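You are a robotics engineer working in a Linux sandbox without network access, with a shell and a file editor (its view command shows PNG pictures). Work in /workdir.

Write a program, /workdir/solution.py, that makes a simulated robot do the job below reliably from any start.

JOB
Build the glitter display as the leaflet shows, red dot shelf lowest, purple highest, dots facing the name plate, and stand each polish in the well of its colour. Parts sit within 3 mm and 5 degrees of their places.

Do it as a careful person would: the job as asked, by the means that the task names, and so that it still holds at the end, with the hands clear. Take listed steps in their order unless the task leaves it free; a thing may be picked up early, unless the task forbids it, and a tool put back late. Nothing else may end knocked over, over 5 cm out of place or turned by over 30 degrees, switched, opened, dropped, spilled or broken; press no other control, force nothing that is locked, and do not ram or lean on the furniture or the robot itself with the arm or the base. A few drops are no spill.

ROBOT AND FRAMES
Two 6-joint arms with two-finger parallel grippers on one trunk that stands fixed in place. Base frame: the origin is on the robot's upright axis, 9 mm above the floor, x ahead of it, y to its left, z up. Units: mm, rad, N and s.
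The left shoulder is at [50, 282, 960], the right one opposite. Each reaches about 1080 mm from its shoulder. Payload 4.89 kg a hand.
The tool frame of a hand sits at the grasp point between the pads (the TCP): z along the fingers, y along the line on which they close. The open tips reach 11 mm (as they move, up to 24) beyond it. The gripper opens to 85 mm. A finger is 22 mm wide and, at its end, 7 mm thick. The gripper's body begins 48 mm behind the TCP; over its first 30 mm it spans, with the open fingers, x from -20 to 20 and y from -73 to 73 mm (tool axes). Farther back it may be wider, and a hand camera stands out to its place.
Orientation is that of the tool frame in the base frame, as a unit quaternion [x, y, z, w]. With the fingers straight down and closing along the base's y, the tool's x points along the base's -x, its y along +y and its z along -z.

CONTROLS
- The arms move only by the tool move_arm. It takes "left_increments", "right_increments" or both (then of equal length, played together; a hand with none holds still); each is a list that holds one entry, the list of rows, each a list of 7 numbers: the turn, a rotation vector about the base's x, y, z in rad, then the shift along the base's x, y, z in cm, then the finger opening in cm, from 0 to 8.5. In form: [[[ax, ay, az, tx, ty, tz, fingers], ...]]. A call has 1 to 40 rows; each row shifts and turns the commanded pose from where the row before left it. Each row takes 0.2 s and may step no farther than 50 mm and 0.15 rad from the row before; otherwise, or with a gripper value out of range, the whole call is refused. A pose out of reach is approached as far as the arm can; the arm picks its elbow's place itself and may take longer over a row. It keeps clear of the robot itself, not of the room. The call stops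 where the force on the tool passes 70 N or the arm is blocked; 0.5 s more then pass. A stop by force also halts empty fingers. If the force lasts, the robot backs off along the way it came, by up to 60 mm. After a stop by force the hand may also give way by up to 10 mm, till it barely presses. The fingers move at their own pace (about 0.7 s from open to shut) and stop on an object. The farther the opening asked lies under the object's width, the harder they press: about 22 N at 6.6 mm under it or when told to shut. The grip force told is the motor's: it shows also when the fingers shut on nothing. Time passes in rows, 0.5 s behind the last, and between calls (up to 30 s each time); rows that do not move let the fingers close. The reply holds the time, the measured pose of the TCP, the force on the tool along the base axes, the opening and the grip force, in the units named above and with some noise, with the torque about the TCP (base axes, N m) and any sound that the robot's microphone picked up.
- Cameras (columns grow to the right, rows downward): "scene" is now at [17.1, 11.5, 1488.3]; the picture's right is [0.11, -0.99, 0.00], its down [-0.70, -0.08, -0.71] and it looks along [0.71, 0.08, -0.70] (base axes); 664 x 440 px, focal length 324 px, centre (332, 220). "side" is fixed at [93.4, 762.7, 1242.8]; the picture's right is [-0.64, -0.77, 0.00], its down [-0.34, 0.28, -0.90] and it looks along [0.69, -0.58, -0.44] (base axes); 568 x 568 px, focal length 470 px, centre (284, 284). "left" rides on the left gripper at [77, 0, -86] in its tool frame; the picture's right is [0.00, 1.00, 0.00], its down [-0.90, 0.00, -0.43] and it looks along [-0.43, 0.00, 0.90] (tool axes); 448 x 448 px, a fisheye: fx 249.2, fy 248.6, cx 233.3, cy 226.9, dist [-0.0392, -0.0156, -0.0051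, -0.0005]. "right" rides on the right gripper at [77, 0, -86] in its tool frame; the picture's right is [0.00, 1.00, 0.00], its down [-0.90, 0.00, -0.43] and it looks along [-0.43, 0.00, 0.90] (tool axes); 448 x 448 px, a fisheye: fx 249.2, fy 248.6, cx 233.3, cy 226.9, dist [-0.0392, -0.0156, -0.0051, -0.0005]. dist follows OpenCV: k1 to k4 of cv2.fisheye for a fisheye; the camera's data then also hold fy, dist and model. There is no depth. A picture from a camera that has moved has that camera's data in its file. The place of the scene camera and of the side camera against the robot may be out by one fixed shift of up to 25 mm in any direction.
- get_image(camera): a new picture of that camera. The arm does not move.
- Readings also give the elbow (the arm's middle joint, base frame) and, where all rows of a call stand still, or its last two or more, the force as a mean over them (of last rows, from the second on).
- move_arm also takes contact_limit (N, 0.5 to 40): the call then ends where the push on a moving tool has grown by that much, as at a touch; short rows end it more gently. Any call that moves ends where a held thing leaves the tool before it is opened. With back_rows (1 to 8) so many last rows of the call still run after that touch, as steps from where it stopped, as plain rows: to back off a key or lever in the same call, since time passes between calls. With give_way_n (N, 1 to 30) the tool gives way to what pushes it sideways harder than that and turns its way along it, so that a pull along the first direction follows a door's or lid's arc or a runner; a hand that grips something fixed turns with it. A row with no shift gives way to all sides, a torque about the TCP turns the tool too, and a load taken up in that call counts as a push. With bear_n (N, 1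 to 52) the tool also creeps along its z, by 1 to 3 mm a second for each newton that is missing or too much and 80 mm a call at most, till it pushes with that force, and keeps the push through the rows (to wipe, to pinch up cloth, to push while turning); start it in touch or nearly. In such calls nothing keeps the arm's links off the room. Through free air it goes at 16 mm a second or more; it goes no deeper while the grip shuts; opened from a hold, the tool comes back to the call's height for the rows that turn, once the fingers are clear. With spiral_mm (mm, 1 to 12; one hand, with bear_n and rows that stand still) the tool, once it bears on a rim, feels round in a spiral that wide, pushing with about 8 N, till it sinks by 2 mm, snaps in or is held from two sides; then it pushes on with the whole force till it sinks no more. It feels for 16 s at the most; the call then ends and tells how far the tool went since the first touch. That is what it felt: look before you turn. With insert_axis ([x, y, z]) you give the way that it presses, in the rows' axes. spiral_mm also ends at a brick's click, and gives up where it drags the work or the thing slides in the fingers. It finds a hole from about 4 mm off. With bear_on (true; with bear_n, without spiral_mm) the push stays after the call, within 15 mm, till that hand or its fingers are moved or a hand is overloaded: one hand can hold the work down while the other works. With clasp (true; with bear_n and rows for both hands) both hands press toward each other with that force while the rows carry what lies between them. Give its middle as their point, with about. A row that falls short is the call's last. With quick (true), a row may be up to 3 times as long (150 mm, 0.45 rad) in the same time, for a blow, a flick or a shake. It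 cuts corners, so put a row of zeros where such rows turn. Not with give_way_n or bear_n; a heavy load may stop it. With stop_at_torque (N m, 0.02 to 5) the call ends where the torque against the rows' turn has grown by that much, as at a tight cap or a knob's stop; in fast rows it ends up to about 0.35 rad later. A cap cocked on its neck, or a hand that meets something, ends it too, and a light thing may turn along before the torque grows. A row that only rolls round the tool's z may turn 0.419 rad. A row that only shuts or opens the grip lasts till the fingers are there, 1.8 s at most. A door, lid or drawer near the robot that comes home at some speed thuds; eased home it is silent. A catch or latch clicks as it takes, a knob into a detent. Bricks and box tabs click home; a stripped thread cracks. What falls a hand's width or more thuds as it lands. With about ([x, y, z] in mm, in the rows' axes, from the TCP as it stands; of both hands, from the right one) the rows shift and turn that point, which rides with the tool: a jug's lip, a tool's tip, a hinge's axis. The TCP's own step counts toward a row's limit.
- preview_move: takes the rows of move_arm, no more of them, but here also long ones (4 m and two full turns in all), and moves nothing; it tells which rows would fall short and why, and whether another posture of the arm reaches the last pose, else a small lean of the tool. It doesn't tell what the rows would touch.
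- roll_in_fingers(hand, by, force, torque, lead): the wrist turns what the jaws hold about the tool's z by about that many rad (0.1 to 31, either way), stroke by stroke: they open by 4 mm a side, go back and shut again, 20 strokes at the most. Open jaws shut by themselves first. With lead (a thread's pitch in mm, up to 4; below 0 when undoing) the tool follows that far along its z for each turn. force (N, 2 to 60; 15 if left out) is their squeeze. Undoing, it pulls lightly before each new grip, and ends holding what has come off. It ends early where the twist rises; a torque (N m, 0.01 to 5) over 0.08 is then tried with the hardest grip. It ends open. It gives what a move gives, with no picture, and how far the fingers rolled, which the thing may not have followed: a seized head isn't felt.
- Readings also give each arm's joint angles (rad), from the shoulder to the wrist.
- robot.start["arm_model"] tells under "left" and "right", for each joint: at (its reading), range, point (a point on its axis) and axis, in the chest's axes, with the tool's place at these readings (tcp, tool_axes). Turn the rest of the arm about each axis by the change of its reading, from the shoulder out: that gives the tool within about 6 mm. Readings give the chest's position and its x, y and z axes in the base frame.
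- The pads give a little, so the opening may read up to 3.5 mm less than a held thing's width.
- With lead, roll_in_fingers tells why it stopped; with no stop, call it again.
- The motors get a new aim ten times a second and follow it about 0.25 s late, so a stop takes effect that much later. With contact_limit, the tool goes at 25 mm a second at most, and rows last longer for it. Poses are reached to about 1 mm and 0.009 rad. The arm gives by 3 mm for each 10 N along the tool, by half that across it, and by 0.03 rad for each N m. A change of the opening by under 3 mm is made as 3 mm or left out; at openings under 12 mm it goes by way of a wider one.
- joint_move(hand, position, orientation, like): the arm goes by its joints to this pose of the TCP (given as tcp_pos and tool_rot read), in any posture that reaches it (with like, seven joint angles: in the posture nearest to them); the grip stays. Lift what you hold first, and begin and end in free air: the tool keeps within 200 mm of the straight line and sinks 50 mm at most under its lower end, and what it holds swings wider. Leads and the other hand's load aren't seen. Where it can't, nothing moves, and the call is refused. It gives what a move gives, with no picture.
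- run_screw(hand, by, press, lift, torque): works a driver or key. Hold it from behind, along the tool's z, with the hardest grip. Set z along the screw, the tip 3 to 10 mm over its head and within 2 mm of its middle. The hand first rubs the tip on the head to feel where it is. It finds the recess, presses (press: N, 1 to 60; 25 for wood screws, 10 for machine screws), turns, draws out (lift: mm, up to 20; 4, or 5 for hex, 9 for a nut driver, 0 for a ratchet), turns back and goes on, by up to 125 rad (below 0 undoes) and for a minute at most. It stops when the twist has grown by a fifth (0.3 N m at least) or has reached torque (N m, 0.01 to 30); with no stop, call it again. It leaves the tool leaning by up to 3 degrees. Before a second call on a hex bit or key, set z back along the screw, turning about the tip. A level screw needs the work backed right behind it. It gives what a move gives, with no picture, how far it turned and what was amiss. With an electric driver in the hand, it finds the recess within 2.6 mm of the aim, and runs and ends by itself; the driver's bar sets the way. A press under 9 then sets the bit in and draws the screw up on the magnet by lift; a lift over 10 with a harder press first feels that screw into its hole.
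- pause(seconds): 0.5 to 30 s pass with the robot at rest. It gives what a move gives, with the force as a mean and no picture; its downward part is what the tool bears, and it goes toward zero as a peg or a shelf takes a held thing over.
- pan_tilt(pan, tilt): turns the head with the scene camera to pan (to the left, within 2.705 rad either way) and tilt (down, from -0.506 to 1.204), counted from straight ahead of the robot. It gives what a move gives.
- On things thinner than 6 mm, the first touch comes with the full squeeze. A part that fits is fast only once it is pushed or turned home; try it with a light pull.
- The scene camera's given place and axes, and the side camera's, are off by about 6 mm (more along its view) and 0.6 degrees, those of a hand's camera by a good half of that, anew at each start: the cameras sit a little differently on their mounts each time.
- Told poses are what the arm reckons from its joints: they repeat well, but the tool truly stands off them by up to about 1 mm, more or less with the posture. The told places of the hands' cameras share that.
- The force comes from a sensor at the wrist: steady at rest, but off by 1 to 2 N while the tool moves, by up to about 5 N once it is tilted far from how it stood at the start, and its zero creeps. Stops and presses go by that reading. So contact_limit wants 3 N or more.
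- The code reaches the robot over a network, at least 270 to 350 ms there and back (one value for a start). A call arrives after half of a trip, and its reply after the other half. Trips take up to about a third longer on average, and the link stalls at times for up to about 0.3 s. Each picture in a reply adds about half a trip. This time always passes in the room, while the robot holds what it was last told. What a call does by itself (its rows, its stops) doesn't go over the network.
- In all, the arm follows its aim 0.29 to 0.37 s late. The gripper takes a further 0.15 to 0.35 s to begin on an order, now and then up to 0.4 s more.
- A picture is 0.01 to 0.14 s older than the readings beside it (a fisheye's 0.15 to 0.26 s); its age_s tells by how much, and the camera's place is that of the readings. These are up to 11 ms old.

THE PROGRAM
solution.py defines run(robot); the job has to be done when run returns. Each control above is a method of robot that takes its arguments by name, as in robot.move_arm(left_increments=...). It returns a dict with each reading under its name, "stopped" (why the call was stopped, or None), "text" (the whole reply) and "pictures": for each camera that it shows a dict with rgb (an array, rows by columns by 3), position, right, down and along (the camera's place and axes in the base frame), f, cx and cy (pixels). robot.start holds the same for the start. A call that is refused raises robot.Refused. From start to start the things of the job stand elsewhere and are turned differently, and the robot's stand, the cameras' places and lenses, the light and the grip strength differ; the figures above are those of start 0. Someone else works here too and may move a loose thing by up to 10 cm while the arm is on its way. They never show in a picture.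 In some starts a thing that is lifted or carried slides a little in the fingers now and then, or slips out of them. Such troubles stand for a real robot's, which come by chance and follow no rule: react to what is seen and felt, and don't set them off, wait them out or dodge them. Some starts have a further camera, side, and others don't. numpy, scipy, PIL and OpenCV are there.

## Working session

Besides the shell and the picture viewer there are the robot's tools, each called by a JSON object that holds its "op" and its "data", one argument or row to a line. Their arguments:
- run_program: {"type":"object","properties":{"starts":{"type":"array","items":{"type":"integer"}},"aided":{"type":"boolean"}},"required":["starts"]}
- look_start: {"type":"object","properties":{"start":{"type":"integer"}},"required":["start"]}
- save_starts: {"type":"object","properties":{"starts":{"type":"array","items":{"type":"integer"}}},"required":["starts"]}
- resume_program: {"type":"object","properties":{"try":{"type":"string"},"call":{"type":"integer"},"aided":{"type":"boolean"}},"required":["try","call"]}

Start 0 reads:
t: 0.0
left_tcp_pos: [637.6, 245.4, 1020.8]
left_tool_rot: [0.0, 1.0, 0.0, 0.0]
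left_ft_force: [0.0, 0.0, 0.0]
left_wrist_torque: [0.0, 0.0, 0.0]
left_opening: 85.2
left_grip_force: 0.1
left_joint angles: [0.07, 0.265, 0.0, 1.585, 1.85, 1.571, 0.068]
left_elbow: [170.0, 405.1, 1370.1]
right_tcp_pos: [518.9, -211.9, 1025.6]
right_tool_rot: [0.0, 1.0, 0.0, 0.0]
right_ft_force: [0.0, 0.0, 0.0]
right_wrist_torque: [0.0, 0.0, 0.0]
right_opening: 85.2
right_grip_force: 0.1
right_joint angles: [0.157, 0.028, 0.0, 1.848, 1.874, 1.571, 0.155]
right_elbow: [70.2, -411.0, 1384.9]
chest position: [-0.1, -0.2, 960.0]
chest axes: [[1.0, 0.0, 0.0], [0.0, 1.0, 0.0], [0.0, 0.0, 1.0]]
head pan, tilt: [0.112, 0.775]
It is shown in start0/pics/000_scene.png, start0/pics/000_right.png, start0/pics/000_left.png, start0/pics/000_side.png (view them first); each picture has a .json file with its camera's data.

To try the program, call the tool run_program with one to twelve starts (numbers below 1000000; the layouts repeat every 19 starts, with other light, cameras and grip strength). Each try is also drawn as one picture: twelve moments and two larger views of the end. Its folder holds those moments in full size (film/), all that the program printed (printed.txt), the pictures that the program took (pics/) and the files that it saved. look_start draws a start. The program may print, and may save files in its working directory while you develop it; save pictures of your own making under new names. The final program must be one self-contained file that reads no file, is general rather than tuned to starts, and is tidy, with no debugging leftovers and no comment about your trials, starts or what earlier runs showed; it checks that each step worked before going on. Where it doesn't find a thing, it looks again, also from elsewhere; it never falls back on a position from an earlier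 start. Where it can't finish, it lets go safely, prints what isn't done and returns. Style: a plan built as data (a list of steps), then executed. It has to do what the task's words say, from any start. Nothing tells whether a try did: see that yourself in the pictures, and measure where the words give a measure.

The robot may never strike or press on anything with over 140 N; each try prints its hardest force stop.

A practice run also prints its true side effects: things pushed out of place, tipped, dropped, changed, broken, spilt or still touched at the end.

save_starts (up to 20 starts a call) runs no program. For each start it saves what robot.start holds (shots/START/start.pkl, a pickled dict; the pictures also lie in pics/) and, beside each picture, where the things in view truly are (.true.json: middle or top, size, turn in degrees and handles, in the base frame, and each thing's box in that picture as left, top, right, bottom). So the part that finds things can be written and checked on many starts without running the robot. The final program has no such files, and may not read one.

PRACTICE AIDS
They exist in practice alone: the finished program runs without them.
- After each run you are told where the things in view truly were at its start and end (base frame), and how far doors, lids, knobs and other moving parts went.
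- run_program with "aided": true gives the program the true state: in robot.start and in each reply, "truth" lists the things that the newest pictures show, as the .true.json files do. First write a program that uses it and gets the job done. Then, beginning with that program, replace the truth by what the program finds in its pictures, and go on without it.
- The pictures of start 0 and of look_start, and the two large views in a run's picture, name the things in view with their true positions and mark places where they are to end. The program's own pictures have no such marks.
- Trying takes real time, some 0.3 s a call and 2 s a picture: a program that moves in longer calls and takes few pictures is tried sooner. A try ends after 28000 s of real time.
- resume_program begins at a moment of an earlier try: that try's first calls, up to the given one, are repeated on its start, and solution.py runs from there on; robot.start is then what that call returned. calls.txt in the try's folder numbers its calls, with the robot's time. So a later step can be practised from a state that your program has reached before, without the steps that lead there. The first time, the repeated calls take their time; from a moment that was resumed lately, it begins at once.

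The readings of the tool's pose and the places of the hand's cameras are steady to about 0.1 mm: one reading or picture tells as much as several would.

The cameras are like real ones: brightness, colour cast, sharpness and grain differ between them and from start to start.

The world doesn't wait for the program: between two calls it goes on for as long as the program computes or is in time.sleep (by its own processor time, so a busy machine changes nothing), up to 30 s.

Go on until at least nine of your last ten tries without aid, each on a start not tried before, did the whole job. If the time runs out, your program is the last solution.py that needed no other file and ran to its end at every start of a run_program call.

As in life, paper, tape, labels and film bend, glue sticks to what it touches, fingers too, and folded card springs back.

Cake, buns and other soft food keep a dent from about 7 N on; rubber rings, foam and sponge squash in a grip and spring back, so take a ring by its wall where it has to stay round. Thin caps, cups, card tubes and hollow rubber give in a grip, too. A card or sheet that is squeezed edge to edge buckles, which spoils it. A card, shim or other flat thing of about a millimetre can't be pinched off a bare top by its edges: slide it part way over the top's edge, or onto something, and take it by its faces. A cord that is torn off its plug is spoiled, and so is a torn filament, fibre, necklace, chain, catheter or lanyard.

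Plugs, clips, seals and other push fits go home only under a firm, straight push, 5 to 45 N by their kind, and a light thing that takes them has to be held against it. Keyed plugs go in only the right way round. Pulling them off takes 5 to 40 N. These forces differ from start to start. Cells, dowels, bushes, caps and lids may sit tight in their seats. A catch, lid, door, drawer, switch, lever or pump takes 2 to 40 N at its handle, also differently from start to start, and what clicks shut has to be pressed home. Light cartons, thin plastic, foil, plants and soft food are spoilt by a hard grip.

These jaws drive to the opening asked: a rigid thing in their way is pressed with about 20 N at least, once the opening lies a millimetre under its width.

```bash
cd /workdir && ls -laR . | head -50 && cat start0/pics/*.json | head -150; nproc; free -g; python3 -c "import cv2,scipy,numpy;print(cv2.__version__,scipy.__version__,numpy.__version__)"
```

```text
.:
total 16
drwxr-xr-x  4 agent agent 4096 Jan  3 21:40 .
drwxr-xr-x 22 root  root  4096 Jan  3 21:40 ..
drwxr-xr-x  2 agent agent 4096 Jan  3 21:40 pics
drwxr-xr-x  3 agent agent 4096 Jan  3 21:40 start0

./pics:
total 8
drwxr-xr-x 2 agent agent 4096 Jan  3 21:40 .
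drwxr-xr-x 4 agent agent 4096 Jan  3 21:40 ..

./start0:
total 12
drwxr-xr-x 3 agent agent 4096 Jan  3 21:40 .
drwxr-xr-x 4 agent agent 4096 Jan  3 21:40 ..
drwxr-xr-x 2 agent agent 4096 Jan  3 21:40 pics

./start0/pics:
total 1540
drwxr-xr-x 2 agent agent   4096 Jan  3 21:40 .
drwxr-xr-x 3 agent agent   4096 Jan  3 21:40 ..
-rw-r--r-- 1 agent agent    274 Jan  1  1970 000_left.json
-rw-r--r-- 1 agent agent 313791 Jan  1  1970 000_left.png
-rw-r--r-- 1 agent agent    270 Jan  1  1970 000_right.json
-rw-r--r-- 1 agent agent 298868 Jan  1  1970 000_right.png
-rw-r--r-- 1 agent agent    191 Jan  1  1970 000_scene.json
-rw-r--r-- 1 agent agent 421340 Jan  1  1970 000_scene.png
-rw-r--r-- 1 agent agent    195 Jan  1  1970 000_side.json
-rw-r--r-- 1 agent agent 513653 Jan  1  1970 000_side.png
{"position": [560.5, 245.1, 1107.3], "right": [-0.0005, 1.0, -0.0011], "down": [0.9028, 0.0009, 0.4299], "along": [0.4299, -0.0008, -0.9028], "f": 249.2, "cx": 233.3, "cy": 226.9, "fy": 248.6, "dist": [-0.0392, -0.0156, -0.0051, -0.0005], "model": "fisheye", "age_s": 0.163}{"position": [441.0, -211.5, 1111.6], "right": [-0.0014, 1.0, 0.0], "down": [0.9031, 0.0011, 0.4293], "along": [0.4293, 0.0006, -0.9031], "f": 249.2, "cx": 233.3, "cy": 226.9, "fy": 248.6, "dist": [-0.0392, -0.0156, -0.0051, -0.0005], "model": "fisheye", "age_s": 0.176}{"position": [17.1, 11.5, 1488.3], "right": [0.1115, -0.9938, 0.0], "down": [-0.6957, -0.0781, -0.7141], "along": [0.7096, 0.0797, -0.7], "f": 324.5, "cx": 332.0, "cy": 220.0, "age_s": 0.117}{"position": [93.4, 762.7, 1242.8], "right": [-0.642, -0.7667, 0.0], "down": [-0.3366, 0.2819, -0.8985], "along": [0.6889, -0.5768, -0.4391], "f": 470.4, "cx": 284.0, "cy": 284.0, "age_s": 0.113}2
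               total        used        free      shared  buff/cache   available
Mem:               3           0           3           0           0           3
Swap:              0           0           0
4.12.0 1.16.1 2.3.5
```

View /workdir/start0/pics/000_scene.png

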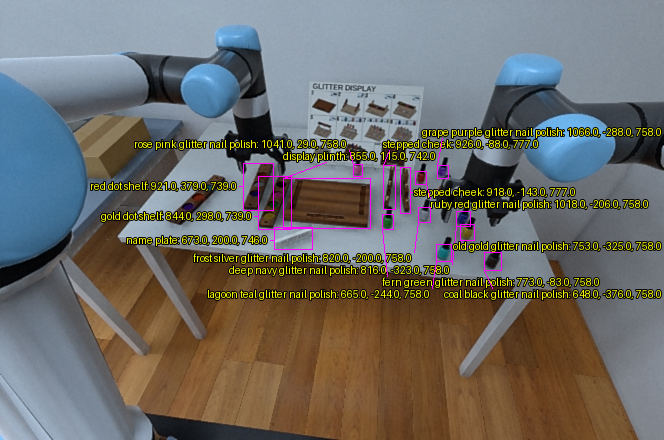

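View /workdir/start0/pics/000_right.png

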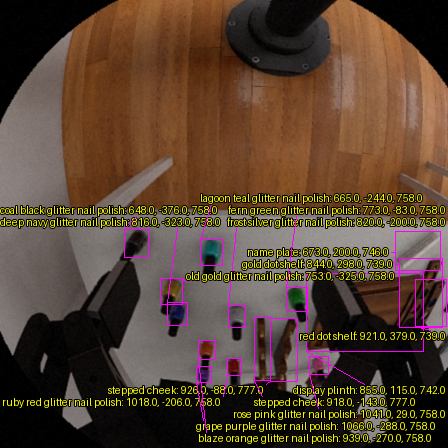

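View /workdir/start0/pics/000_left.png

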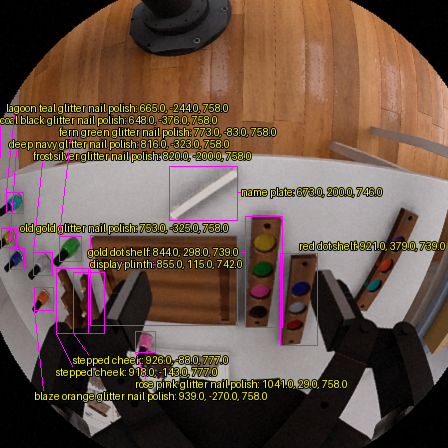

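View /workdir/start0/pics/000_side.png

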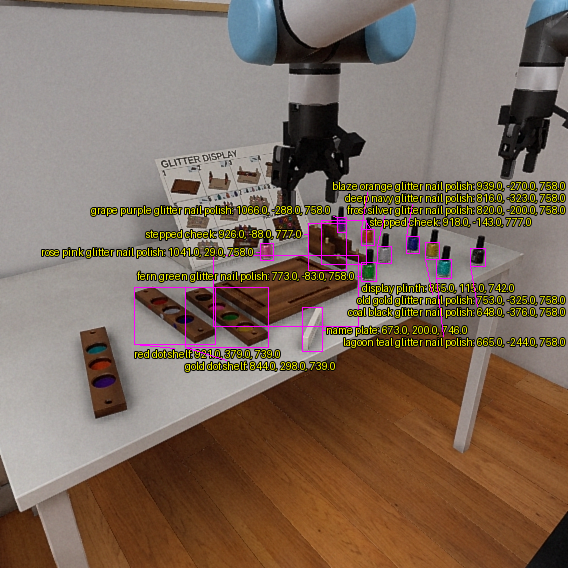

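{"op": "save_starts", "data": {
  "starts": [0,1,2,3,4,5,6,7,8,9,10,11,12,13,14,15,16,17,18]
}}

```text
shots/0: start.pkl, pics/000_scene.true.json, pics/000_right.true.json, pics/000_left.true.json, pics/000_side.true.json
shots/1: start.pkl, pics/000_scene.true.json, pics/000_right.true.json, pics/000_left.true.json, pics/000_side.true.json
shots/2: start.pkl, pics/000_scene.true.json, pics/000_right.true.json, pics/000_left.true.json, pics/000_side.true.json
shots/3: start.pkl, pics/000_scene.true.json, pics/000_right.true.json, pics/000_left.true.json, pics/000_side.true.json
shots/4: start.pkl, pics/000_scene.true.json, pics/000_right.true.json, pics/000_left.true.json, pics/000_side.true.json
shots/5: start.pkl, pics/000_scene.true.json, pics/000_right.true.json, pics/000_left.true.json, pics/000_side.true.json
shots/6: start.pkl, pics/000_scene.true.json, pics/000_right.true.json, pics/000_left.true.json, pics/000_side.true.json
shots/7: start.pkl, pics/000_scene.true.json, pics/000_right.true.json, pics/000_left.true.json, pics/000_side.true.json
shots/8: start.pkl, pics/000_scene.true.json, pics/000_right.true.json, pics/000_left.true.json, pics/000_side.true.json
shots/9: start.pkl, pics/000_scene.true.json, pics/000_right.true.json, pics/000_left.true.json, pics/000_side.true.json
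shots/10: start.pkl, pics/000_scene.true.json, pics/000_right.true.json, pics/000_left.true.json, pics/000_side.true.json
shots/11: start.pkl, pics/000_scene.true.json, pics/000_right.true.json, pics/000_left.true.json, pics/000_side.true.json
shots/12: start.pkl, pics/000_scene.true.json, pics/000_right.true.json, pics/000_left.true.json, pics/000_side.true.json
shots/13: start.pkl, pics/000_scene.true.json, pics/000_right.true.json, pics/000_left.true.json, pics/000_side.true.json
shots/14: start.pkl, pics/000_scene.true.json, pics/000_right.true.json, pics/000_left.true.json, pics/000_side.true.json
shots/15: start.pkl, pics/000_scene.true.json, pics/000_right.true.json, pics/000_left.true.json, pics/000_side.true.json
shots/16: start.pkl, pics/000_scene.true.json, pics/000_right.true.json, pics/000_left.true.json, pics/000_side.true.json
shots/17: start.pkl, pics/000_scene.true.json, pics/000_right.true.json, pics/000_left.true.json, pics/000_side.true.json
shots/18: start.pkl, pics/000_scene.true.json, pics/000_right.true.json, pics/000_left.true.json, pics/000_side.true.json
```

```bash
cd /workdir && ls shots/0 shots/0/pics && cat shots/0/pics/000_scene.true.json && python3 -c "
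import pickle
d=pickle.load(open('shots/0/start.pkl','rb'))
for k,v in d.items():
    if k=='pictures':
        for c,p in v.items(): print(c,{a:(b if a!='rgb' else b.shape) for a,b in p.items()})
    else: print(k,':',v)
"
```

```text
shots/0:
pics
start.pkl

shots/0/pics:
000_left.json
000_left.png
000_left.true.json
000_right.json
000_right.png
000_right.true.json
000_scene.json
000_scene.png
000_scene.true.json
000_side.json
000_side.png
000_side.true.json
{"time_s": 0.0, "things": [{"name": "display plinth", "centre": [855.0, 115.0, 742.0], "size": [274.0, 204.0, 22.0], "yaw": -90.0, "tilt": 0, "foot_top_z": [731.0, 753.0], "box": [283, 178, 370, 228]}, {"name": "stepped cheek", "centre": [926.0, -88.0, 777.0], "size": [16.0, 150.0, 91.0], "yaw": -97.0, "tilt": 0, "foot_top_z": [731.0, 822.0], "box": [383, 165, 395, 209]}, {"name": "stepped cheek", "centre": [918.0, -143.0, 777.0], "size": [16.0, 150.0, 91.0], "yaw": -86.0, "tilt": 0, "foot_top_z": [731.0, 822.0], "box": [400, 167, 410, 213]}, {"name": "name plate", "centre": [673.0, 200.0, 746.0], "size": [120.0, 12.0, 30.0], "yaw": 124.0, "tilt": 0, "foot_top_z": [731.0, 761.0], "box": [274, 227, 312, 249]}, {"name": "ruby red glitter nail polish", "centre": [1018.0, -206.0, 758.0], "size": [35.0, 35.0, 54.0], "yaw": 0.0, "tilt": 0, "foot_top_z": [731.0, 785.0], "box": [415, 171, 426, 184]}, {"name": "frost silver glitter nail polish", "centre": [820.0, -200.0, 758.0], "size": [35.0, 35.0, 54.0], "yaw": 138.0, "tilt": 0, "foot_top_z": [731.0, 785.0], "box": [418, 207, 430, 222]}, {"name": "deep navy glitter nail polish", "centre": [816.0, -323.0, 758.0], "size": [35.0, 35.0, 54.0], "yaw": -52.0, "tilt": 0, "foot_top_z": [731.0, 785.0], "box": [456, 211, 470, 226]}, {"name": "red dot shelf", "centre": [921.0, 379.0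, 739.0], "size": [254.0, 48.0, 16.0], "yaw": -178.0, "tilt": 0, "foot_top_z": [731.0, 747.0], "box": [243, 163, 273, 210]}, {"name": "old gold glitter nail polish", "centre": [753.0, -325.0, 758.0], "size": [35.0, 35.0, 54.0], "yaw": -86.0, "tilt": 0, "foot_top_z": [731.0, 785.0], "box": [460, 224, 474, 240]}, {"name": "fern green glitter nail polish", "centre": [773.0, -83.0, 758.0], "size": [35.0, 35.0, 54.0], "yaw": 140.0, "tilt": 0, "foot_top_z": [731.0, 785.0], "box": [382, 214, 393, 229]}, {"name": "rose pink glitter nail polish", "centre": [1041.0, 29.0, 758.0], "size": [35.0, 35.0, 54.0], "yaw": -2.0, "tilt": 0, "foot_top_z": [731.0, 785.0], "box": [353, 164, 362, 176]}, {"name": "coal black glitter nail polish", "centre": [648.0, -376.0, 758.0], "size": [35.0, 35.0, 54.0], "yaw": -31.0, "tilt": 0, "foot_top_z": [731.0, 785.0], "box": [484, 252, 501, 270]}, {"name": "gold dot shelf", "centre": [844.0, 298.0, 739.0], "size": [254.0, 48.0, 16.0], "yaw": -1.0, "tilt": 0, "foot_top_z": [731.0, 747.0], "box": [258, 176, 291, 229]}, {"name": "grape purple glitter nail polish", "centre": [1066.0, -288.0, 758.0], "size": [35.0, 35.0, 54.0], "yaw": -56.0, "tilt": 0, "foot_top_z": [731.0, 785.0], "box": [437, 165, 448, 178]}, {"name": "blaze orange glitter nail polish", "centre": [939.0, -270.0, 758.0], "size": [35.0, 35.0, 54.0], "yaw": 73.0, "tilt": 0, "foot_top_z": [731.0, 785.0]}, {"name": "lagoon teal glitter nail polish", "centre": [665.0, -244.0, 758.0], "size": [35.0, 35.0, 54.0], "yaw": -19.0, "tilt": 0, "foot_top_z": [731.0, 785.0], "box": [436, 244, 451, 261]}]}stopped : None
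text : t: 0.0
left_tcp_pos: [637.6, 245.4, 1020.8]
left_tool_rot: [0.0, 1.0, 0.0, 0.0]
left_ft_force: [0.0, 0.0, 0.0]
left_wrist_torque: [0.0, 0.0, 0.0]
left_opening: 85.2
left_grip_force: 0.1
left_joint angles: [0.07, 0.265, 0.0, 1.585, 1.85, 1.571, 0.068]
left_elbow: [170.0, 405.1, 1370.1]
right_tcp_pos: [518.9, -211.9, 1025.6]
right_tool_rot: [0.0, 1.0, 0.0, 0.0]
right_ft_force: [0.0, 0.0, 0.0]
right_wrist_torque: [0.0, 0.0, 0.0]
right_opening: 85.2
right_grip_force: 0.1
right_joint angles: [0.157, 0.028, 0.0, 1.848, 1.874, 1.571, 0.155]
right_elbow: [70.2, -411.0, 1384.9]
chest position: [-0.1, -0.2, 960.0]
chest axes: [[1.0, 0.0, 0.0], [0.0, 1.0, 0.0], [0.0, 0.0, 1.0]]
head pan, tilt: [0.112, 0.775]
t : 0.0
left_tcp_pos : [637.6, 245.4, 1020.8]
left_tool_rot : [0.0, 1.0, 0.0, 0.0]
left_ft_force : [0.0, 0.0, 0.0]
left_wrist_torque : [0.0, 0.0, 0.0]
left_opening : 85.2
left_grip_force : 0.1
left_joint angles : [0.07, 0.265, 0.0, 1.585, 1.85, 1.571, 0.068]
left_elbow : [170.0, 405.1, 1370.1]
right_tcp_pos : [518.9, -211.9, 1025.6]
right_tool_rot : [0.0, 1.0, 0.0, 0.0]
right_ft_force : [0.0, 0.0, 0.0]
right_wrist_torque : [0.0, 0.0, 0.0]
right_opening : 85.2
right_grip_force : 0.1
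right_joint angles : [0.157, 0.028, 0.0, 1.848, 1.874, 1.571, 0.155]
right_elbow : [70.2, -411.0, 1384.9]
chest position : [-0.1, -0.2, 960.0]
chest axes : [[1.0, 0.0, 0.0], [0.0, 1.0, 0.0], [0.0, 0.0, 1.0]]
head pan, tilt : [0.112, 0.775]
scene {'position': array([  17.1,   11.5, 1488.3]), 'right': array([ 0.1115, -0.9938,  0.    ]), 'down': array([-0.6957, -0.0781, -0.7141]), 'along': array([ 0.7096,  0.0797, -0.7   ]), 'f': 324.5, 'cx': 332.0, 'cy': 220.0, 'age_s': 0.117, 'rgb': (440, 664, 3)}
right {'position': array([ 441. , -211.5, 1111.6]), 'right': array([-0.0014,  1.    ,  0.    ]), 'down': array([0.9031, 0.0011, 0.4293]), 'along': array([ 4.293e-01,  6.000e-04, -9.031e-01]), 'f': 249.2, 'cx': 233.3, 'cy': 226.9, 'fy': 248.6, 'dist': array([-0.0392, -0.0156, -0.0051, -0.0005]), 'model': 'fisheye', 'age_s': 0.176, 'rgb': (448, 448, 3)}
left {'position': array([ 560.5,  245.1, 1107.3]), 'right': array([-5.0e-04,  1.0e+00, -1.1e-03]), 'down': array([9.028e-01, 9.000e-04, 4.299e-01]), 'along': array([ 4.299e-01, -8.000e-04, -9.028e-01]), 'f': 249.2, 'cx': 233.3, 'cy': 226.9, 'fy': 248.6, 'dist': array([-0.0392, -0.0156, -0.0051, -0.0005]), 'model': 'fisheye', 'age_s': 0.163, 'rgb': (448, 448, 3)}
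side {'position': array([  93.4,  762.7, 1242.8]), 'right': array([-0.642 , -0.7667,  0.    ]), 'down': array([-0.3366,  0.2819, -0.8985]), 'along': array([ 0.6889, -0.5768, -0.4391]), 'f': 470.4, 'cx': 284.0, 'cy': 284.0, 'age_s': 0.113, 'rgb': (568, 568, 3)}
arm_model : {'left': {'at': [0.06964, 0.26459, 0.0, 1.58389, 1.84918, 1.57062, 0.06894], 'range': [[-2.96706, 2.96706], [-1.65806, 1.95477], [0.0, 0.0], [0.03491, 2.86234], [-1.15192, 4.76475], [-2.96706, 2.96706], [-3.05433, 3.05433]], 'point': [[60.0, 420.0, 0.0], [50.4, 282.3, 0.0], [50.4, 282.3, 0.0], [170.4, 405.3, 410.2], [546.4, 379.1, 302.8], [537.6, 252.4, 302.8], [637.4, 245.4, 202.9]], 'axis': [[0.0, 0.0, -1.0], [0.0696, 0.9976, 0.0], [0.0, 0.0, 0.0], [0.0696, 0.9976, 0.0], [-0.0696, -0.9976, 0.0], [0.9976, -0.0696, 0.0008], [-0.0008, 0.0003, 1.0]], 'slides': [False, False, False, False, False, False, False], 'tcp': [637.6, 245.3, 60.8], 'tool_axes': [[-1.0, 0.0007, -0.0008], [0.0007, 1.0, -0.0003], [0.0008, -0.0003, -1.0]]}, 'right': {'at': [0.15621, 0.02705, 0.0, 1.84761, 1.87501, 1.57045, 0.15603], 'range': [[-2.96706, 2.96706], [-1.65806, 1.95477], [0.0, 0.0], [0.03491, 2.86234], [-1.15192, 4.76475], [-2.96706, 2.96706], [-3.05433, 3.05433]], 'point': [[60.0, -420.0, 0.0], [38.5, -283.7, 0.0], [38.5, -283.7, 0.0], [70.3, -411.3, 424.8], [439.8, -353.1, 307.6], [420.0, -227.6, 307.6], [518.8, -212.0, 207.6]], 'axis': [[0.0, 0.0, 1.0], [-0.1556, 0.9878, 0.0], [0.0, 0.0, 0.0], [-0.1556, 0.9878, 0.0], [0.1556, -0.9878, 0.0], [-0.9878, -0.1556, -0.0004], [0.0003, 0.0004, -1.0]], 'slides': [False, False, False, False, False, False, False], 'tcp': [518.9, -212.0, 65.6], 'tool_axes': [[-1.0, -0.0003, -0.0003], [-0.0003, 1.0, 0.0004], [0.0003, 0.0004, -1.0]]}}
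```

```bash
cd /workdir && cat > truthlib.py <<'E'
import json,glob
def truth(s):
    out=[]
    for f in glob.glob(f'/workdir/shots/{s}/pics/*.true.json'):
        for t in json.load(open(f))['things']:
            if not any(o['name']==t['name'] and o['centre']==t['centre'] for o in out): out.append(t)
    return sorted(out,key=lambda t:(('polish' in t['name']),t['name']))
E
python3 -c "
from truthlib import *
import pickle
for s in range(19):
    d=pickle.load(open(f'shots/{s}/start.pkl','rb'))
    print('==',s,d['left_tcp_pos'],d['right_tcp_pos'],d['head pan, tilt'],d['chest position'],list(d['pictures']))
    for t in truth(s):
        if 'polish' not in t['name']: print('  ',t['name'],t['centre'],t['size'],t['yaw'],t['tilt'],t['foot_top_z'],[k for k in t if k not in('name','centre','size','yaw','tilt','foot_top_z','box')])
    print('   ',[(t['name'].split()[1],int(t['centre'][0]),int(t['centre'][1])) for t in truth(s) if 'polish' in t['name']], set(str(t['size']) for t in truth(s) if 'polish' in t['name']))
"
python3 -c "
import cv2,numpy as np
ims=[cv2.imread(f'/workdir/shots/{s}/pics/000_scene.png') for s in range(12)]
cv2.imwrite('/workdir/pics/m1.png',np.vstack([np.hstack(ims[i:i+3]) for i in range(0,12,3)]))
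"
```

```text
== 0 [637.6, 245.4, 1020.8] [518.9, -211.9, 1025.6] [0.112, 0.775] [-0.1, -0.2, 960.0] ['scene', 'right', 'left', 'side']
   display plinth [855.0, 115.0, 742.0] [274.0, 204.0, 22.0] -90.0 0 [731.0, 753.0] []
   gold dot shelf [844.0, 298.0, 739.0] [254.0, 48.0, 16.0] -1.0 0 [731.0, 747.0] []
   name plate [673.0, 200.0, 746.0] [120.0, 12.0, 30.0] 124.0 0 [731.0, 761.0] []
   red dot shelf [921.0, 379.0, 739.0] [254.0, 48.0, 16.0] -178.0 0 [731.0, 747.0] []
   stepped cheek [926.0, -88.0, 777.0] [16.0, 150.0, 91.0] -97.0 0 [731.0, 822.0] []
   stepped cheek [918.0, -143.0, 777.0] [16.0, 150.0, 91.0] -86.0 0 [731.0, 822.0] []
    [('orange', 939, -270), ('black', 648, -376), ('navy', 816, -323), ('green', 773, -83), ('silver', 820, -200), ('purple', 1066, -288), ('teal', 665, -244), ('gold', 753, -325), ('pink', 1041, 29), ('red', 1018, -206)] {'[35.0, 35.0, 54.0]'}
== 1 [545.7, 337.7, 1002.7] [623.6, -160.4, 1042.9] [0.136, 0.768] [-0.0, -0.1, 960.0] ['scene', 'right', 'left', 'side']
   display plinth [889.0, 143.0, 761.0] [274.0, 204.0, 22.0] 91.0 0 [750.0, 772.0] []
   gold dot shelf [767.0, 332.0, 758.0] [254.0, 48.0, 16.0] -4.0 0 [750.0, 766.0] []
   name plate [658.0, 221.0, 765.0] [120.0, 12.0, 30.0] -106.0 0 [750.0, 780.0] []
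   red dot shelf [733.0, 440.0, 758.0] [254.0, 48.0, 16.0] 3.0 0 [750.0, 766.0] []
   stepped cheek [865.0, -30.0, 795.0] [16.0, 150.0, 91.0] -86.0 0 [750.0, 841.0] []
   stepped cheek [872.0, -81.0, 795.0] [16.0, 150.0, 91.0] -93.0 0 [750.0, 841.0] []
    [('orange', 801, -303), ('black', 1004, -286), ('navy', 708, 114), ('green', 661, -44), ('silver', 1002, -132), ('purple', 665, -195), ('teal', 830, -182), ('gold', 1014, -213), ('pink', 746, -139), ('red', 731, 34)] {'[35.0, 35.0, 54.0]'}
== 2 [602.4, 156.9, 993.2] [556.9, -228.3, 1051.9] [-0.066, 0.764] [0.1, -0.1, 960.1] ['scene', 'right', 'left', 'side']
   display plinth [833.0, 8.0, 755.0] [274.0, 204.0, 22.0] -95.0 0 [744.0, 766.0] []
   gold dot shelf [764.0, 220.0, 752.0] [254.0, 48.0, 16.0] 173.0 0 [744.0, 760.0] []
   name plate [658.0, 5.0, 759.0] [120.0, 12.0, 30.0] 48.0 0 [744.0, 774.0] []
   red dot shelf [843.0, 291.0, 752.0] [254.0, 48.0, 16.0] -5.0 0 [744.0, 760.0] []
   stepped cheek [857.0, -172.0, 790.0] [16.0, 150.0, 91.0] -99.0 0 [744.0, 835.0] []
   stepped cheek [835.0, -218.0, 790.0] [16.0, 150.0, 91.0] -88.0 0 [744.0, 835.0] []
    [('orange', 698, -251), ('black', 641, -272), ('navy', 994, -227), ('green', 700, -306), ('silver', 901, -299), ('purple', 752, -348), ('teal', 663, -162), ('gold', 980, -150), ('pink', 957, -410), ('red', 830, -463)] {'[35.0, 35.0, 54.0]'}
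== 3 [541.6, 274.6, 1002.8] [683.7, -351.7, 1049.6] [0.087, 0.745] [0.1, 0.0, 959.9] ['scene', 'right', 'left', 'side']
   display plinth [900.0, 114.0, 754.0] [274.0, 204.0, 22.0] -95.0 0 [743.0, 765.0] []
   gold dot shelf [924.0, 323.0, 751.0] [254.0, 48.0, 16.0] -2.0 0 [743.0, 759.0] []
   name plate [1031.0, -42.0, 758.0] [120.0, 12.0, 30.0] 90.0 0 [743.0, 773.0] []
   red dot shelf [928.0, 407.0, 751.0] [254.0, 48.0, 16.0] 1.0 0 [743.0, 759.0] []
   stepped cheek [885.0, -74.0, 788.0] [16.0, 150.0, 91.0] -96.0 0 [743.0, 834.0] []
   stepped cheek [887.0, -111.0, 788.0] [16.0, 150.0, 91.0] -94.0 0 [743.0, 834.0] []
    [('orange', 916, -235), ('black', 686, -287), ('navy', 861, -343), ('green', 752, -120), ('silver', 750, -255), ('purple', 674, -55), ('teal', 1017, -168), ('gold', 815, -200), ('pink', 898, -164), ('red', 694, -350)] {'[35.0, 35.0, 54.0]'}
== 4 [540.3, 149.1, 1035.9] [699.4, -315.8, 981.1] [0.035, 0.754] [0.0, 0.1, 960.0] ['scene', 'right', 'left', 'side']
   display plinth [881.0, 50.0, 744.0] [274.0, 204.0, 22.0] 171.0 0 [733.0, 755.0] []
   gold dot shelf [941.0, 221.0, 741.0] [254.0, 48.0, 16.0] 4.0 0 [733.0, 749.0] []
   name plate [701.0, 75.0, 748.0] [120.0, 12.0, 30.0] -95.0 0 [733.0, 763.0] []
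   red dot shelf [874.0, 322.0, 741.0] [254.0, 48.0, 16.0] -6.0 0 [733.0, 749.0] []
   stepped cheek [900.0, -123.0, 779.0] [16.0, 150.0, 91.0] -117.0 0 [733.0, 824.0] []
   stepped cheek [913.0, -194.0, 779.0] [16.0, 150.0, 91.0] -100.0 0 [733.0, 824.0] []
    [('orange', 917, -326), ('black', 725, -201), ('navy', 679, -356), ('green', 733, -122), ('silver', 788, -257), ('purple', 854, -305), ('teal', 1036, -400), ('gold', 922, -453), ('pink', 646, -235), ('red', 676, -110)] {'[35.0, 35.0, 54.0]'}
== 5 [594.4, 270.5, 1077.2] [572.1, -264.6, 1079.7] [0.127, 0.78] [0.1, -0.1, 960.1] ['scene', 'right', 'left', 'side']
   display plinth [906.0, 175.0, 752.0] [274.0, 204.0, 22.0] -176.0 0 [741.0, 763.0] []
   gold dot shelf [879.0, 344.0, 749.0] [254.0, 48.0, 16.0] -1.0 0 [741.0, 757.0] []
   name plate [814.0, -264.0, 756.0] [120.0, 12.0, 30.0] 72.0 0 [741.0, 771.0] []
   red dot shelf [887.0, 421.0, 749.0] [254.0, 48.0, 16.0] -4.0 0 [741.0, 757.0] []
   stepped cheek [837.0, -48.0, 787.0] [16.0, 150.0, 91.0] -94.0 0 [741.0, 832.0] []
   stepped cheek [896.0, -100.0, 787.0] [16.0, 150.0, 91.0] -90.0 0 [741.0, 832.0] []
    [('orange', 697, 159), ('black', 653, -36), ('navy', 754, -236), ('green', 898, -178), ('silver', 1021, -139), ('purple', 814, -375), ('teal', 922, -340), ('gold', 871, -257), ('pink', 834, 2), ('red', 634, -130)] {'[35.0, 35.0, 54.0]'}
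== 6 [616.6, 277.4, 990.2] [692.4, -396.8, 1063.4] [-0.01, 0.77] [-0.1, 0.0, 960.0] ['scene', 'right', 'left', 'side']
   display plinth [836.0, 39.0, 745.0] [274.0, 204.0, 22.0] -92.0 0 [734.0, 756.0] []
   gold dot shelf [799.0, 243.0, 742.0] [254.0, 48.0, 16.0] 175.0 0 [734.0, 750.0] []
   name plate [625.0, 89.0, 749.0] [120.0, 12.0, 30.0] -119.0 0 [734.0, 764.0] []
   red dot shelf [892.0, 508.0, 742.0] [254.0, 48.0, 16.0] -178.0 0 [734.0, 750.0] []
   stepped cheek [903.0, -133.0, 779.0] [16.0, 150.0, 91.0] -97.0 0 [734.0, 825.0] []
   stepped cheek [860.0, -234.0, 779.0] [16.0, 150.0, 91.0] -79.0 0 [734.0, 825.0] []
    [('orange', 1048, -352), ('black', 913, -430), ('navy', 689, -110), ('green', 1019, -156), ('silver', 619, -406), ('purple', 751, -224), ('teal', 791, -318), ('gold', 932, -336), ('pink', 637, -173), ('red', 685, -286)] {'[35.0, 35.0, 54.0]'}
== 7 [670.2, 346.6, 1025.5] [557.7, -257.3, 1056.7] [0.3, 0.719] [-0.0, 0.1, 960.1] ['scene', 'right', 'left', 'side']
   display plinth [802.0, 205.0, 742.0] [274.0, 204.0, 22.0] -82.0 0 [731.0, 753.0] []
   gold dot shelf [837.0, 420.0, 739.0] [254.0, 48.0, 16.0] -175.0 0 [731.0, 747.0] []
   name plate [627.0, 148.0, 746.0] [120.0, 12.0, 30.0] 84.0 0 [731.0, 761.0] []
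   red dot shelf [710.0, 481.0, 739.0] [254.0, 48.0, 16.0] 10.0 0 [731.0, 747.0] []
   stepped cheek [889.0, 22.0, 776.0] [16.0, 150.0, 91.0] -78.0 0 [731.0, 822.0] []
   stepped cheek [850.0, -82.0, 776.0] [16.0, 150.0, 91.0] -75.0 0 [731.0, 822.0] []
    [('orange', 674, -138), ('black', 733, -70), ('navy', 721, -250), ('green', 925, -298), ('silver', 741, -135), ('purple', 756, 6), ('teal', 812, -238), ('gold', 1043, -116), ('pink', 1007, -31), ('red', 923, -180)] {'[35.0, 35.0, 54.0]'}
== 8 [631.7, 295.9, 1049.2] [547.0, -122.2, 1039.6] [0.173, 0.773] [-0.0, 0.0, 960.0] ['scene', 'right', 'left', 'side']
   display plinth [903.0, 158.0, 760.0] [274.0, 204.0, 22.0] -84.0 0 [749.0, 771.0] []
   gold dot shelf [888.0, 368.0, 757.0] [254.0, 48.0, 16.0] -2.0 0 [749.0, 765.0] []
   name plate [721.0, 258.0, 764.0] [120.0, 12.0, 30.0] 71.0 0 [749.0, 779.0] []
   red dot shelf [876.0, 440.0, 757.0] [254.0, 48.0, 16.0] -1.0 0 [749.0, 765.0] []
   stepped cheek [900.0, -26.0, 794.0] [16.0, 150.0, 91.0] -88.0 0 [749.0, 840.0] []
   stepped cheek [879.0, -73.0, 794.0] [16.0, 150.0, 91.0] -84.0 0 [749.0, 840.0] []
    [('orange', 710, -23), ('black', 801, -241), ('navy', 1045, -297), ('green', 717, 107), ('silver', 719, -173), ('purple', 867, -201), ('teal', 931, -237), ('gold', 1067, -83), ('pink', 784, -172), ('red', 687, -237)] {'[35.0, 35.0, 54.0]'}
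== 9 [634.6, 428.1, 1053.6] [546.0, -126.7, 1046.0] [0.239, 0.766] [0.2, -0.1, 960.1] ['scene', 'right', 'left', 'side']
   display plinth [812.0, 211.0, 759.0] [274.0, 204.0, 22.0] -85.0 0 [748.0, 770.0] []
   gold dot shelf [809.0, 417.0, 756.0] [254.0, 48.0, 16.0] -172.0 0 [748.0, 764.0] []
   name plate [659.0, 130.0, 763.0] [120.0, 12.0, 30.0] 123.0 0 [748.0, 778.0] []
   red dot shelf [772.0, 491.0, 756.0] [254.0, 48.0, 16.0] 5.0 0 [748.0, 764.0] []
   stepped cheek [875.0, 42.0, 793.0] [16.0, 150.0, 91.0] -79.0 0 [748.0, 839.0] []
   stepped cheek [855.0, -25.0, 793.0] [16.0, 150.0, 91.0] -79.0 0 [748.0, 839.0] []
    [('orange', 978, 149), ('black', 713, 14), ('navy', 890, -121), ('green', 647, -130), ('silver', 587, 142), ('purple', 858, -212), ('teal', 639, -33), ('gold', 819, -119), ('pink', 750, -246), ('red', 994, -243)] {'[35.0, 35.0, 54.0]'}
== 10 [531.1, 178.2, 1085.6] [637.9, -244.8, 1070.7] [0.126, 0.777] [0.0, 0.0, 959.8] ['scene', 'right', 'left', 'side']
   display plinth [888.0, 4.0, 748.0] [274.0, 204.0, 22.0] 178.0 0 [737.0, 759.0] []
   gold dot shelf [881.0, 231.0, 745.0] [254.0, 48.0, 16.0] -7.0 0 [737.0, 753.0] []
   name plate [693.0, 239.0, 752.0] [120.0, 12.0, 30.0] -59.0 0 [737.0, 767.0] []
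   red dot shelf [885.0, 319.0, 745.0] [254.0, 48.0, 16.0] 2.0 0 [737.0, 753.0] []
   stepped cheek [895.0, -133.0, 783.0] [16.0, 150.0, 91.0] -91.0 0 [737.0, 828.0] []
   stepped cheek [887.0, -174.0, 783.0] [16.0, 150.0, 91.0] -92.0 0 [737.0, 828.0] []
    [('orange', 692, -311), ('black', 1026, -146), ('navy', 757, -150), ('green', 838, -313), ('silver', 860, -242), ('purple', 668, -121), ('teal', 674, -217), ('gold', 945, -250), ('pink', 656, -57), ('red', 1070, -249)] {'[35.0, 35.0, 54.0]'}
== 11 [651.8, 243.1, 1005.5] [691.1, -227.5, 1023.4] [0.056, 0.749] [0.2, -0.0, 960.1] ['scene', 'right', 'left', 'side']
   display plinth [934.0, 143.0, 754.0] [274.0, 204.0, 22.0] -14.0 0 [743.0, 765.0] []
   gold dot shelf [736.0, 218.0, 751.0] [254.0, 48.0, 16.0] 80.0 0 [743.0, 759.0] []
   name plate [705.0, 19.0, 758.0] [120.0, 12.0, 30.0] 52.0 0 [743.0, 773.0] []
   red dot shelf [929.0, 367.0, 751.0] [254.0, 48.0, 16.0] -8.0 0 [743.0, 759.0] []
   stepped cheek [974.0, -58.0, 788.0] [16.0, 150.0, 91.0] -111.0 0 [743.0, 834.0] []
   stepped cheek [854.0, -106.0, 788.0] [16.0, 150.0, 91.0] -96.0 0 [743.0, 834.0] []
    [('orange', 950, -267), ('black', 796, -271), ('navy', 708, -237), ('green', 825, -34), ('silver', 795, -162), ('purple', 788, -381), ('teal', 1058, -293), ('gold', 927, -197), ('pink', 855, -190), ('red', 677, -165)] {'[35.0, 35.0, 54.0]'}
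== 12 [658.8, 235.1, 1035.3] [511.7, -312.6, 1048.3] [0.005, 0.744] [-0.0, -0.0, 959.9] ['scene', 'right', 'left', 'side']
   display plinth [858.0, -23.0, 755.0] [274.0, 204.0, 22.0] -4.0 0 [744.0, 766.0] []
   gold dot shelf [793.0, 157.0, 752.0] [254.0, 48.0, 16.0] -15.0 0 [744.0, 760.0] []
   name plate [653.0, -129.0, 759.0] [120.0, 12.0, 30.0] -95.0 0 [744.0, 774.0] []
   red dot shelf [834.0, 256.0, 752.0] [254.0, 48.0, 16.0] -4.0 0 [744.0, 760.0] []
   stepped cheek [906.0, -194.0, 790.0] [16.0, 150.0, 91.0] -82.0 0 [744.0, 835.0] []
   stepped cheek [849.0, -296.0, 790.0] [16.0, 150.0, 91.0] -114.0 0 [744.0, 835.0] []
    [('orange', 800, -417), ('black', 761, -192), ('navy', 1027, -298), ('green', 666, 74), ('silver', 696, -328), ('purple', 894, -517), ('teal', 981, -423), ('gold', 762, -502), ('pink', 705, -435), ('red', 862, -404)] {'[35.0, 35.0, 54.0]'}
== 13 [636.1, 137.3, 1026.8] [495.7, -458.5, 1024.9] [-0.093, 0.737] [-0.0, 0.0, 960.2] ['scene', 'right', 'left', 'side']
   display plinth [868.0, -105.0, 744.0] [274.0, 204.0, 22.0] -87.0 0 [733.0, 755.0] []
   gold dot shelf [796.0, 113.0, 741.0] [254.0, 48.0, 16.0] 175.0 0 [733.0, 749.0] []
   name plate [692.0, -444.0, 748.0] [120.0, 12.0, 30.0] -91.0 0 [733.0, 763.0] []
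   red dot shelf [836.0, 188.0, 741.0] [254.0, 48.0, 16.0] 1.0 0 [733.0, 749.0] []
   stepped cheek [923.0, -293.0, 779.0] [16.0, 150.0, 91.0] -93.0 0 [733.0, 824.0] []
   stepped cheek [886.0, -330.0, 779.0] [16.0, 150.0, 91.0] -89.0 0 [733.0, 824.0] []
    [('orange', 1048, -351), ('black', 1030, -541), ('navy', 849, -423), ('green', 685, -237), ('silver', 728, -296), ('purple', 839, -574), ('teal', 1116, -381), ('gold', 737, -564), ('pink', 948, -534), ('red', 706, -160)] {'[35.0, 35.0, 54.0]'}
== 14 [544.9, 131.8, 1094.5] [617.3, -366.6, 998.3] [0.028, 0.756] [0.0, -0.1, 960.0] ['scene', 'right', 'left', 'side']
   display plinth [800.0, 63.0, 754.0] [274.0, 204.0, 22.0] -82.0 0 [743.0, 765.0] []
   gold dot shelf [808.0, 262.0, 751.0] [254.0, 48.0, 16.0] 1.0 0 [743.0, 759.0] []
   name plate [684.0, -164.0, 758.0] [120.0, 12.0, 30.0] -3.0 0 [743.0, 773.0] []
   red dot shelf [753.0, 352.0, 751.0] [254.0, 48.0, 16.0] -4.0 0 [743.0, 759.0] []
   stepped cheek [851.0, -103.0, 788.0] [16.0, 150.0, 91.0] -87.0 0 [743.0, 834.0] []
   stepped cheek [896.0, -141.0, 788.0] [16.0, 150.0, 91.0] -81.0 0 [743.0, 834.0] []
    [('orange', 702, -258), ('black', 792, -251), ('navy', 931, -228), ('green', 672, -369), ('silver', 994, -300), ('purple', 629, 65), ('teal', 837, -393), ('gold', 981, -81), ('pink', 1081, -170), ('red', 1065, -293)] {'[35.0, 35.0, 54.0]'}
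== 15 [585.7, 348.7, 1019.8] [555.4, -222.0, 1041.2] [0.178, 0.817] [-0.1, 0.1, 960.0] ['scene', 'right', 'left', 'side']
   display plinth [871.0, 168.0, 746.0] [274.0, 204.0, 22.0] -161.0 0 [735.0, 757.0] []
   gold dot shelf [758.0, 361.0, 743.0] [254.0, 48.0, 16.0] 12.0 0 [735.0, 751.0] []
   name plate [642.0, 200.0, 750.0] [120.0, 12.0, 30.0] 56.0 0 [735.0, 765.0] []
   red dot shelf [780.0, 466.0, 743.0] [254.0, 48.0, 16.0] -175.0 0 [735.0, 751.0] []
   stepped cheek [870.0, -8.0, 781.0] [16.0, 150.0, 91.0] -76.0 0 [735.0, 826.0] []
   stepped cheek [868.0, -79.0, 781.0] [16.0, 150.0, 91.0] -93.0 0 [735.0, 826.0] []
    [('orange', 805, -258), ('black', 649, -193), ('navy', 754, -343), ('green', 751, -32), ('silver', 671, -127), ('purple', 973, -193), ('teal', 683, -36), ('gold', 873, -199), ('pink', 743, -124), ('red', 661, 102)] {'[35.0, 35.0, 54.0]'}
== 16 [595.0, 92.9, 1065.7] [582.6, -387.1, 1089.0] [0.009, 0.75] [0.2, -0.1, 960.0] ['scene', 'right', 'left', 'side']
   display plinth [895.0, 1.0, 753.0] [274.0, 204.0, 22.0] 154.0 0 [742.0, 764.0] []
   gold dot shelf [793.0, 202.0, 750.0] [254.0, 48.0, 16.0] -4.0 0 [742.0, 758.0] []
   name plate [664.0, -219.0, 757.0] [120.0, 12.0, 30.0] -113.0 0 [742.0, 772.0] []
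   red dot shelf [822.0, 272.0, 750.0] [254.0, 48.0, 16.0] -6.0 0 [742.0, 758.0] []
   stepped cheek [894.0, -197.0, 787.0] [16.0, 150.0, 91.0] -98.0 0 [742.0, 833.0] []
   stepped cheek [880.0, -235.0, 787.0] [16.0, 150.0, 91.0] -96.0 0 [742.0, 833.0] []
    [('orange', 667, -53), ('black', 737, -312), ('navy', 763, -374), ('green', 665, -370), ('silver', 914, -388), ('purple', 747, -194), ('teal', 725, -488), ('gold', 890, -488), ('pink', 809, -298), ('red', 997, -411)] {'[35.0, 35.0, 54.0]'}
== 17 [593.6, 222.6, 1047.8] [608.5, -274.4, 1008.0] [0.021, 0.745] [-0.1, -0.0, 960.1] ['scene', 'right', 'left', 'side']
   display plinth [855.0, 73.0, 758.0] [274.0, 204.0, 22.0] -173.0 0 [747.0, 769.0] []
   gold dot shelf [881.0, 262.0, 755.0] [254.0, 48.0, 16.0] 1.0 0 [747.0, 763.0] []
   name plate [669.0, -17.0, 762.0] [120.0, 12.0, 30.0] -91.0 0 [747.0, 777.0] []
   red dot shelf [803.0, 355.0, 755.0] [254.0, 48.0, 16.0] -10.0 0 [747.0, 763.0] []
   stepped cheek [825.0, -115.0, 793.0] [16.0, 150.0, 91.0] -71.0 0 [747.0, 838.0] []
   stepped cheek [914.0, -188.0, 793.0] [16.0, 150.0, 91.0] -93.0 0 [747.0, 838.0] []
    [('orange', 993, -109), ('black', 953, -347), ('navy', 1051, -212), ('green', 762, -204), ('silver', 661, -167), ('purple', 642, -290), ('teal', 857, -316), ('gold', 725, -281), ('pink', 755, -366), ('red', 1092, -288)] {'[35.0, 35.0, 54.0]'}
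== 18 [588.4, 342.7, 1009.7] [647.7, -191.3, 1055.7] [0.105, 0.796] [-0.1, -0.1, 959.9] ['scene', 'right', 'left', 'side']
   display plinth [878.0, 184.0, 761.0] [274.0, 204.0, 22.0] 171.0 0 [750.0, 772.0] []
   gold dot shelf [617.0, 124.0, 758.0] [254.0, 48.0, 16.0] 88.0 0 [750.0, 766.0] []
   name plate [687.0, 187.0, 765.0] [120.0, 12.0, 30.0] 110.0 0 [750.0, 780.0] []
   red dot shelf [918.0, 372.0, 758.0] [254.0, 48.0, 16.0] 5.0 0 [750.0, 766.0] []
   stepped cheek [891.0, -86.0, 795.0] [16.0, 150.0, 91.0] -119.0 0 [750.0, 841.0] []
   stepped cheek [862.0, -165.0, 795.0] [16.0, 150.0, 91.0] -89.0 0 [750.0, 841.0] []
    [('orange', 855, -264), ('black', 641, -226), ('navy', 696, -68), ('green', 728, -145), ('silver', 581, -233), ('purple', 627, -133), ('teal', 705, -244), ('gold', 931, -227), ('pink', 659, -330), ('red', 870, -354)] {'[35.0, 35.0, 54.0]'}
```

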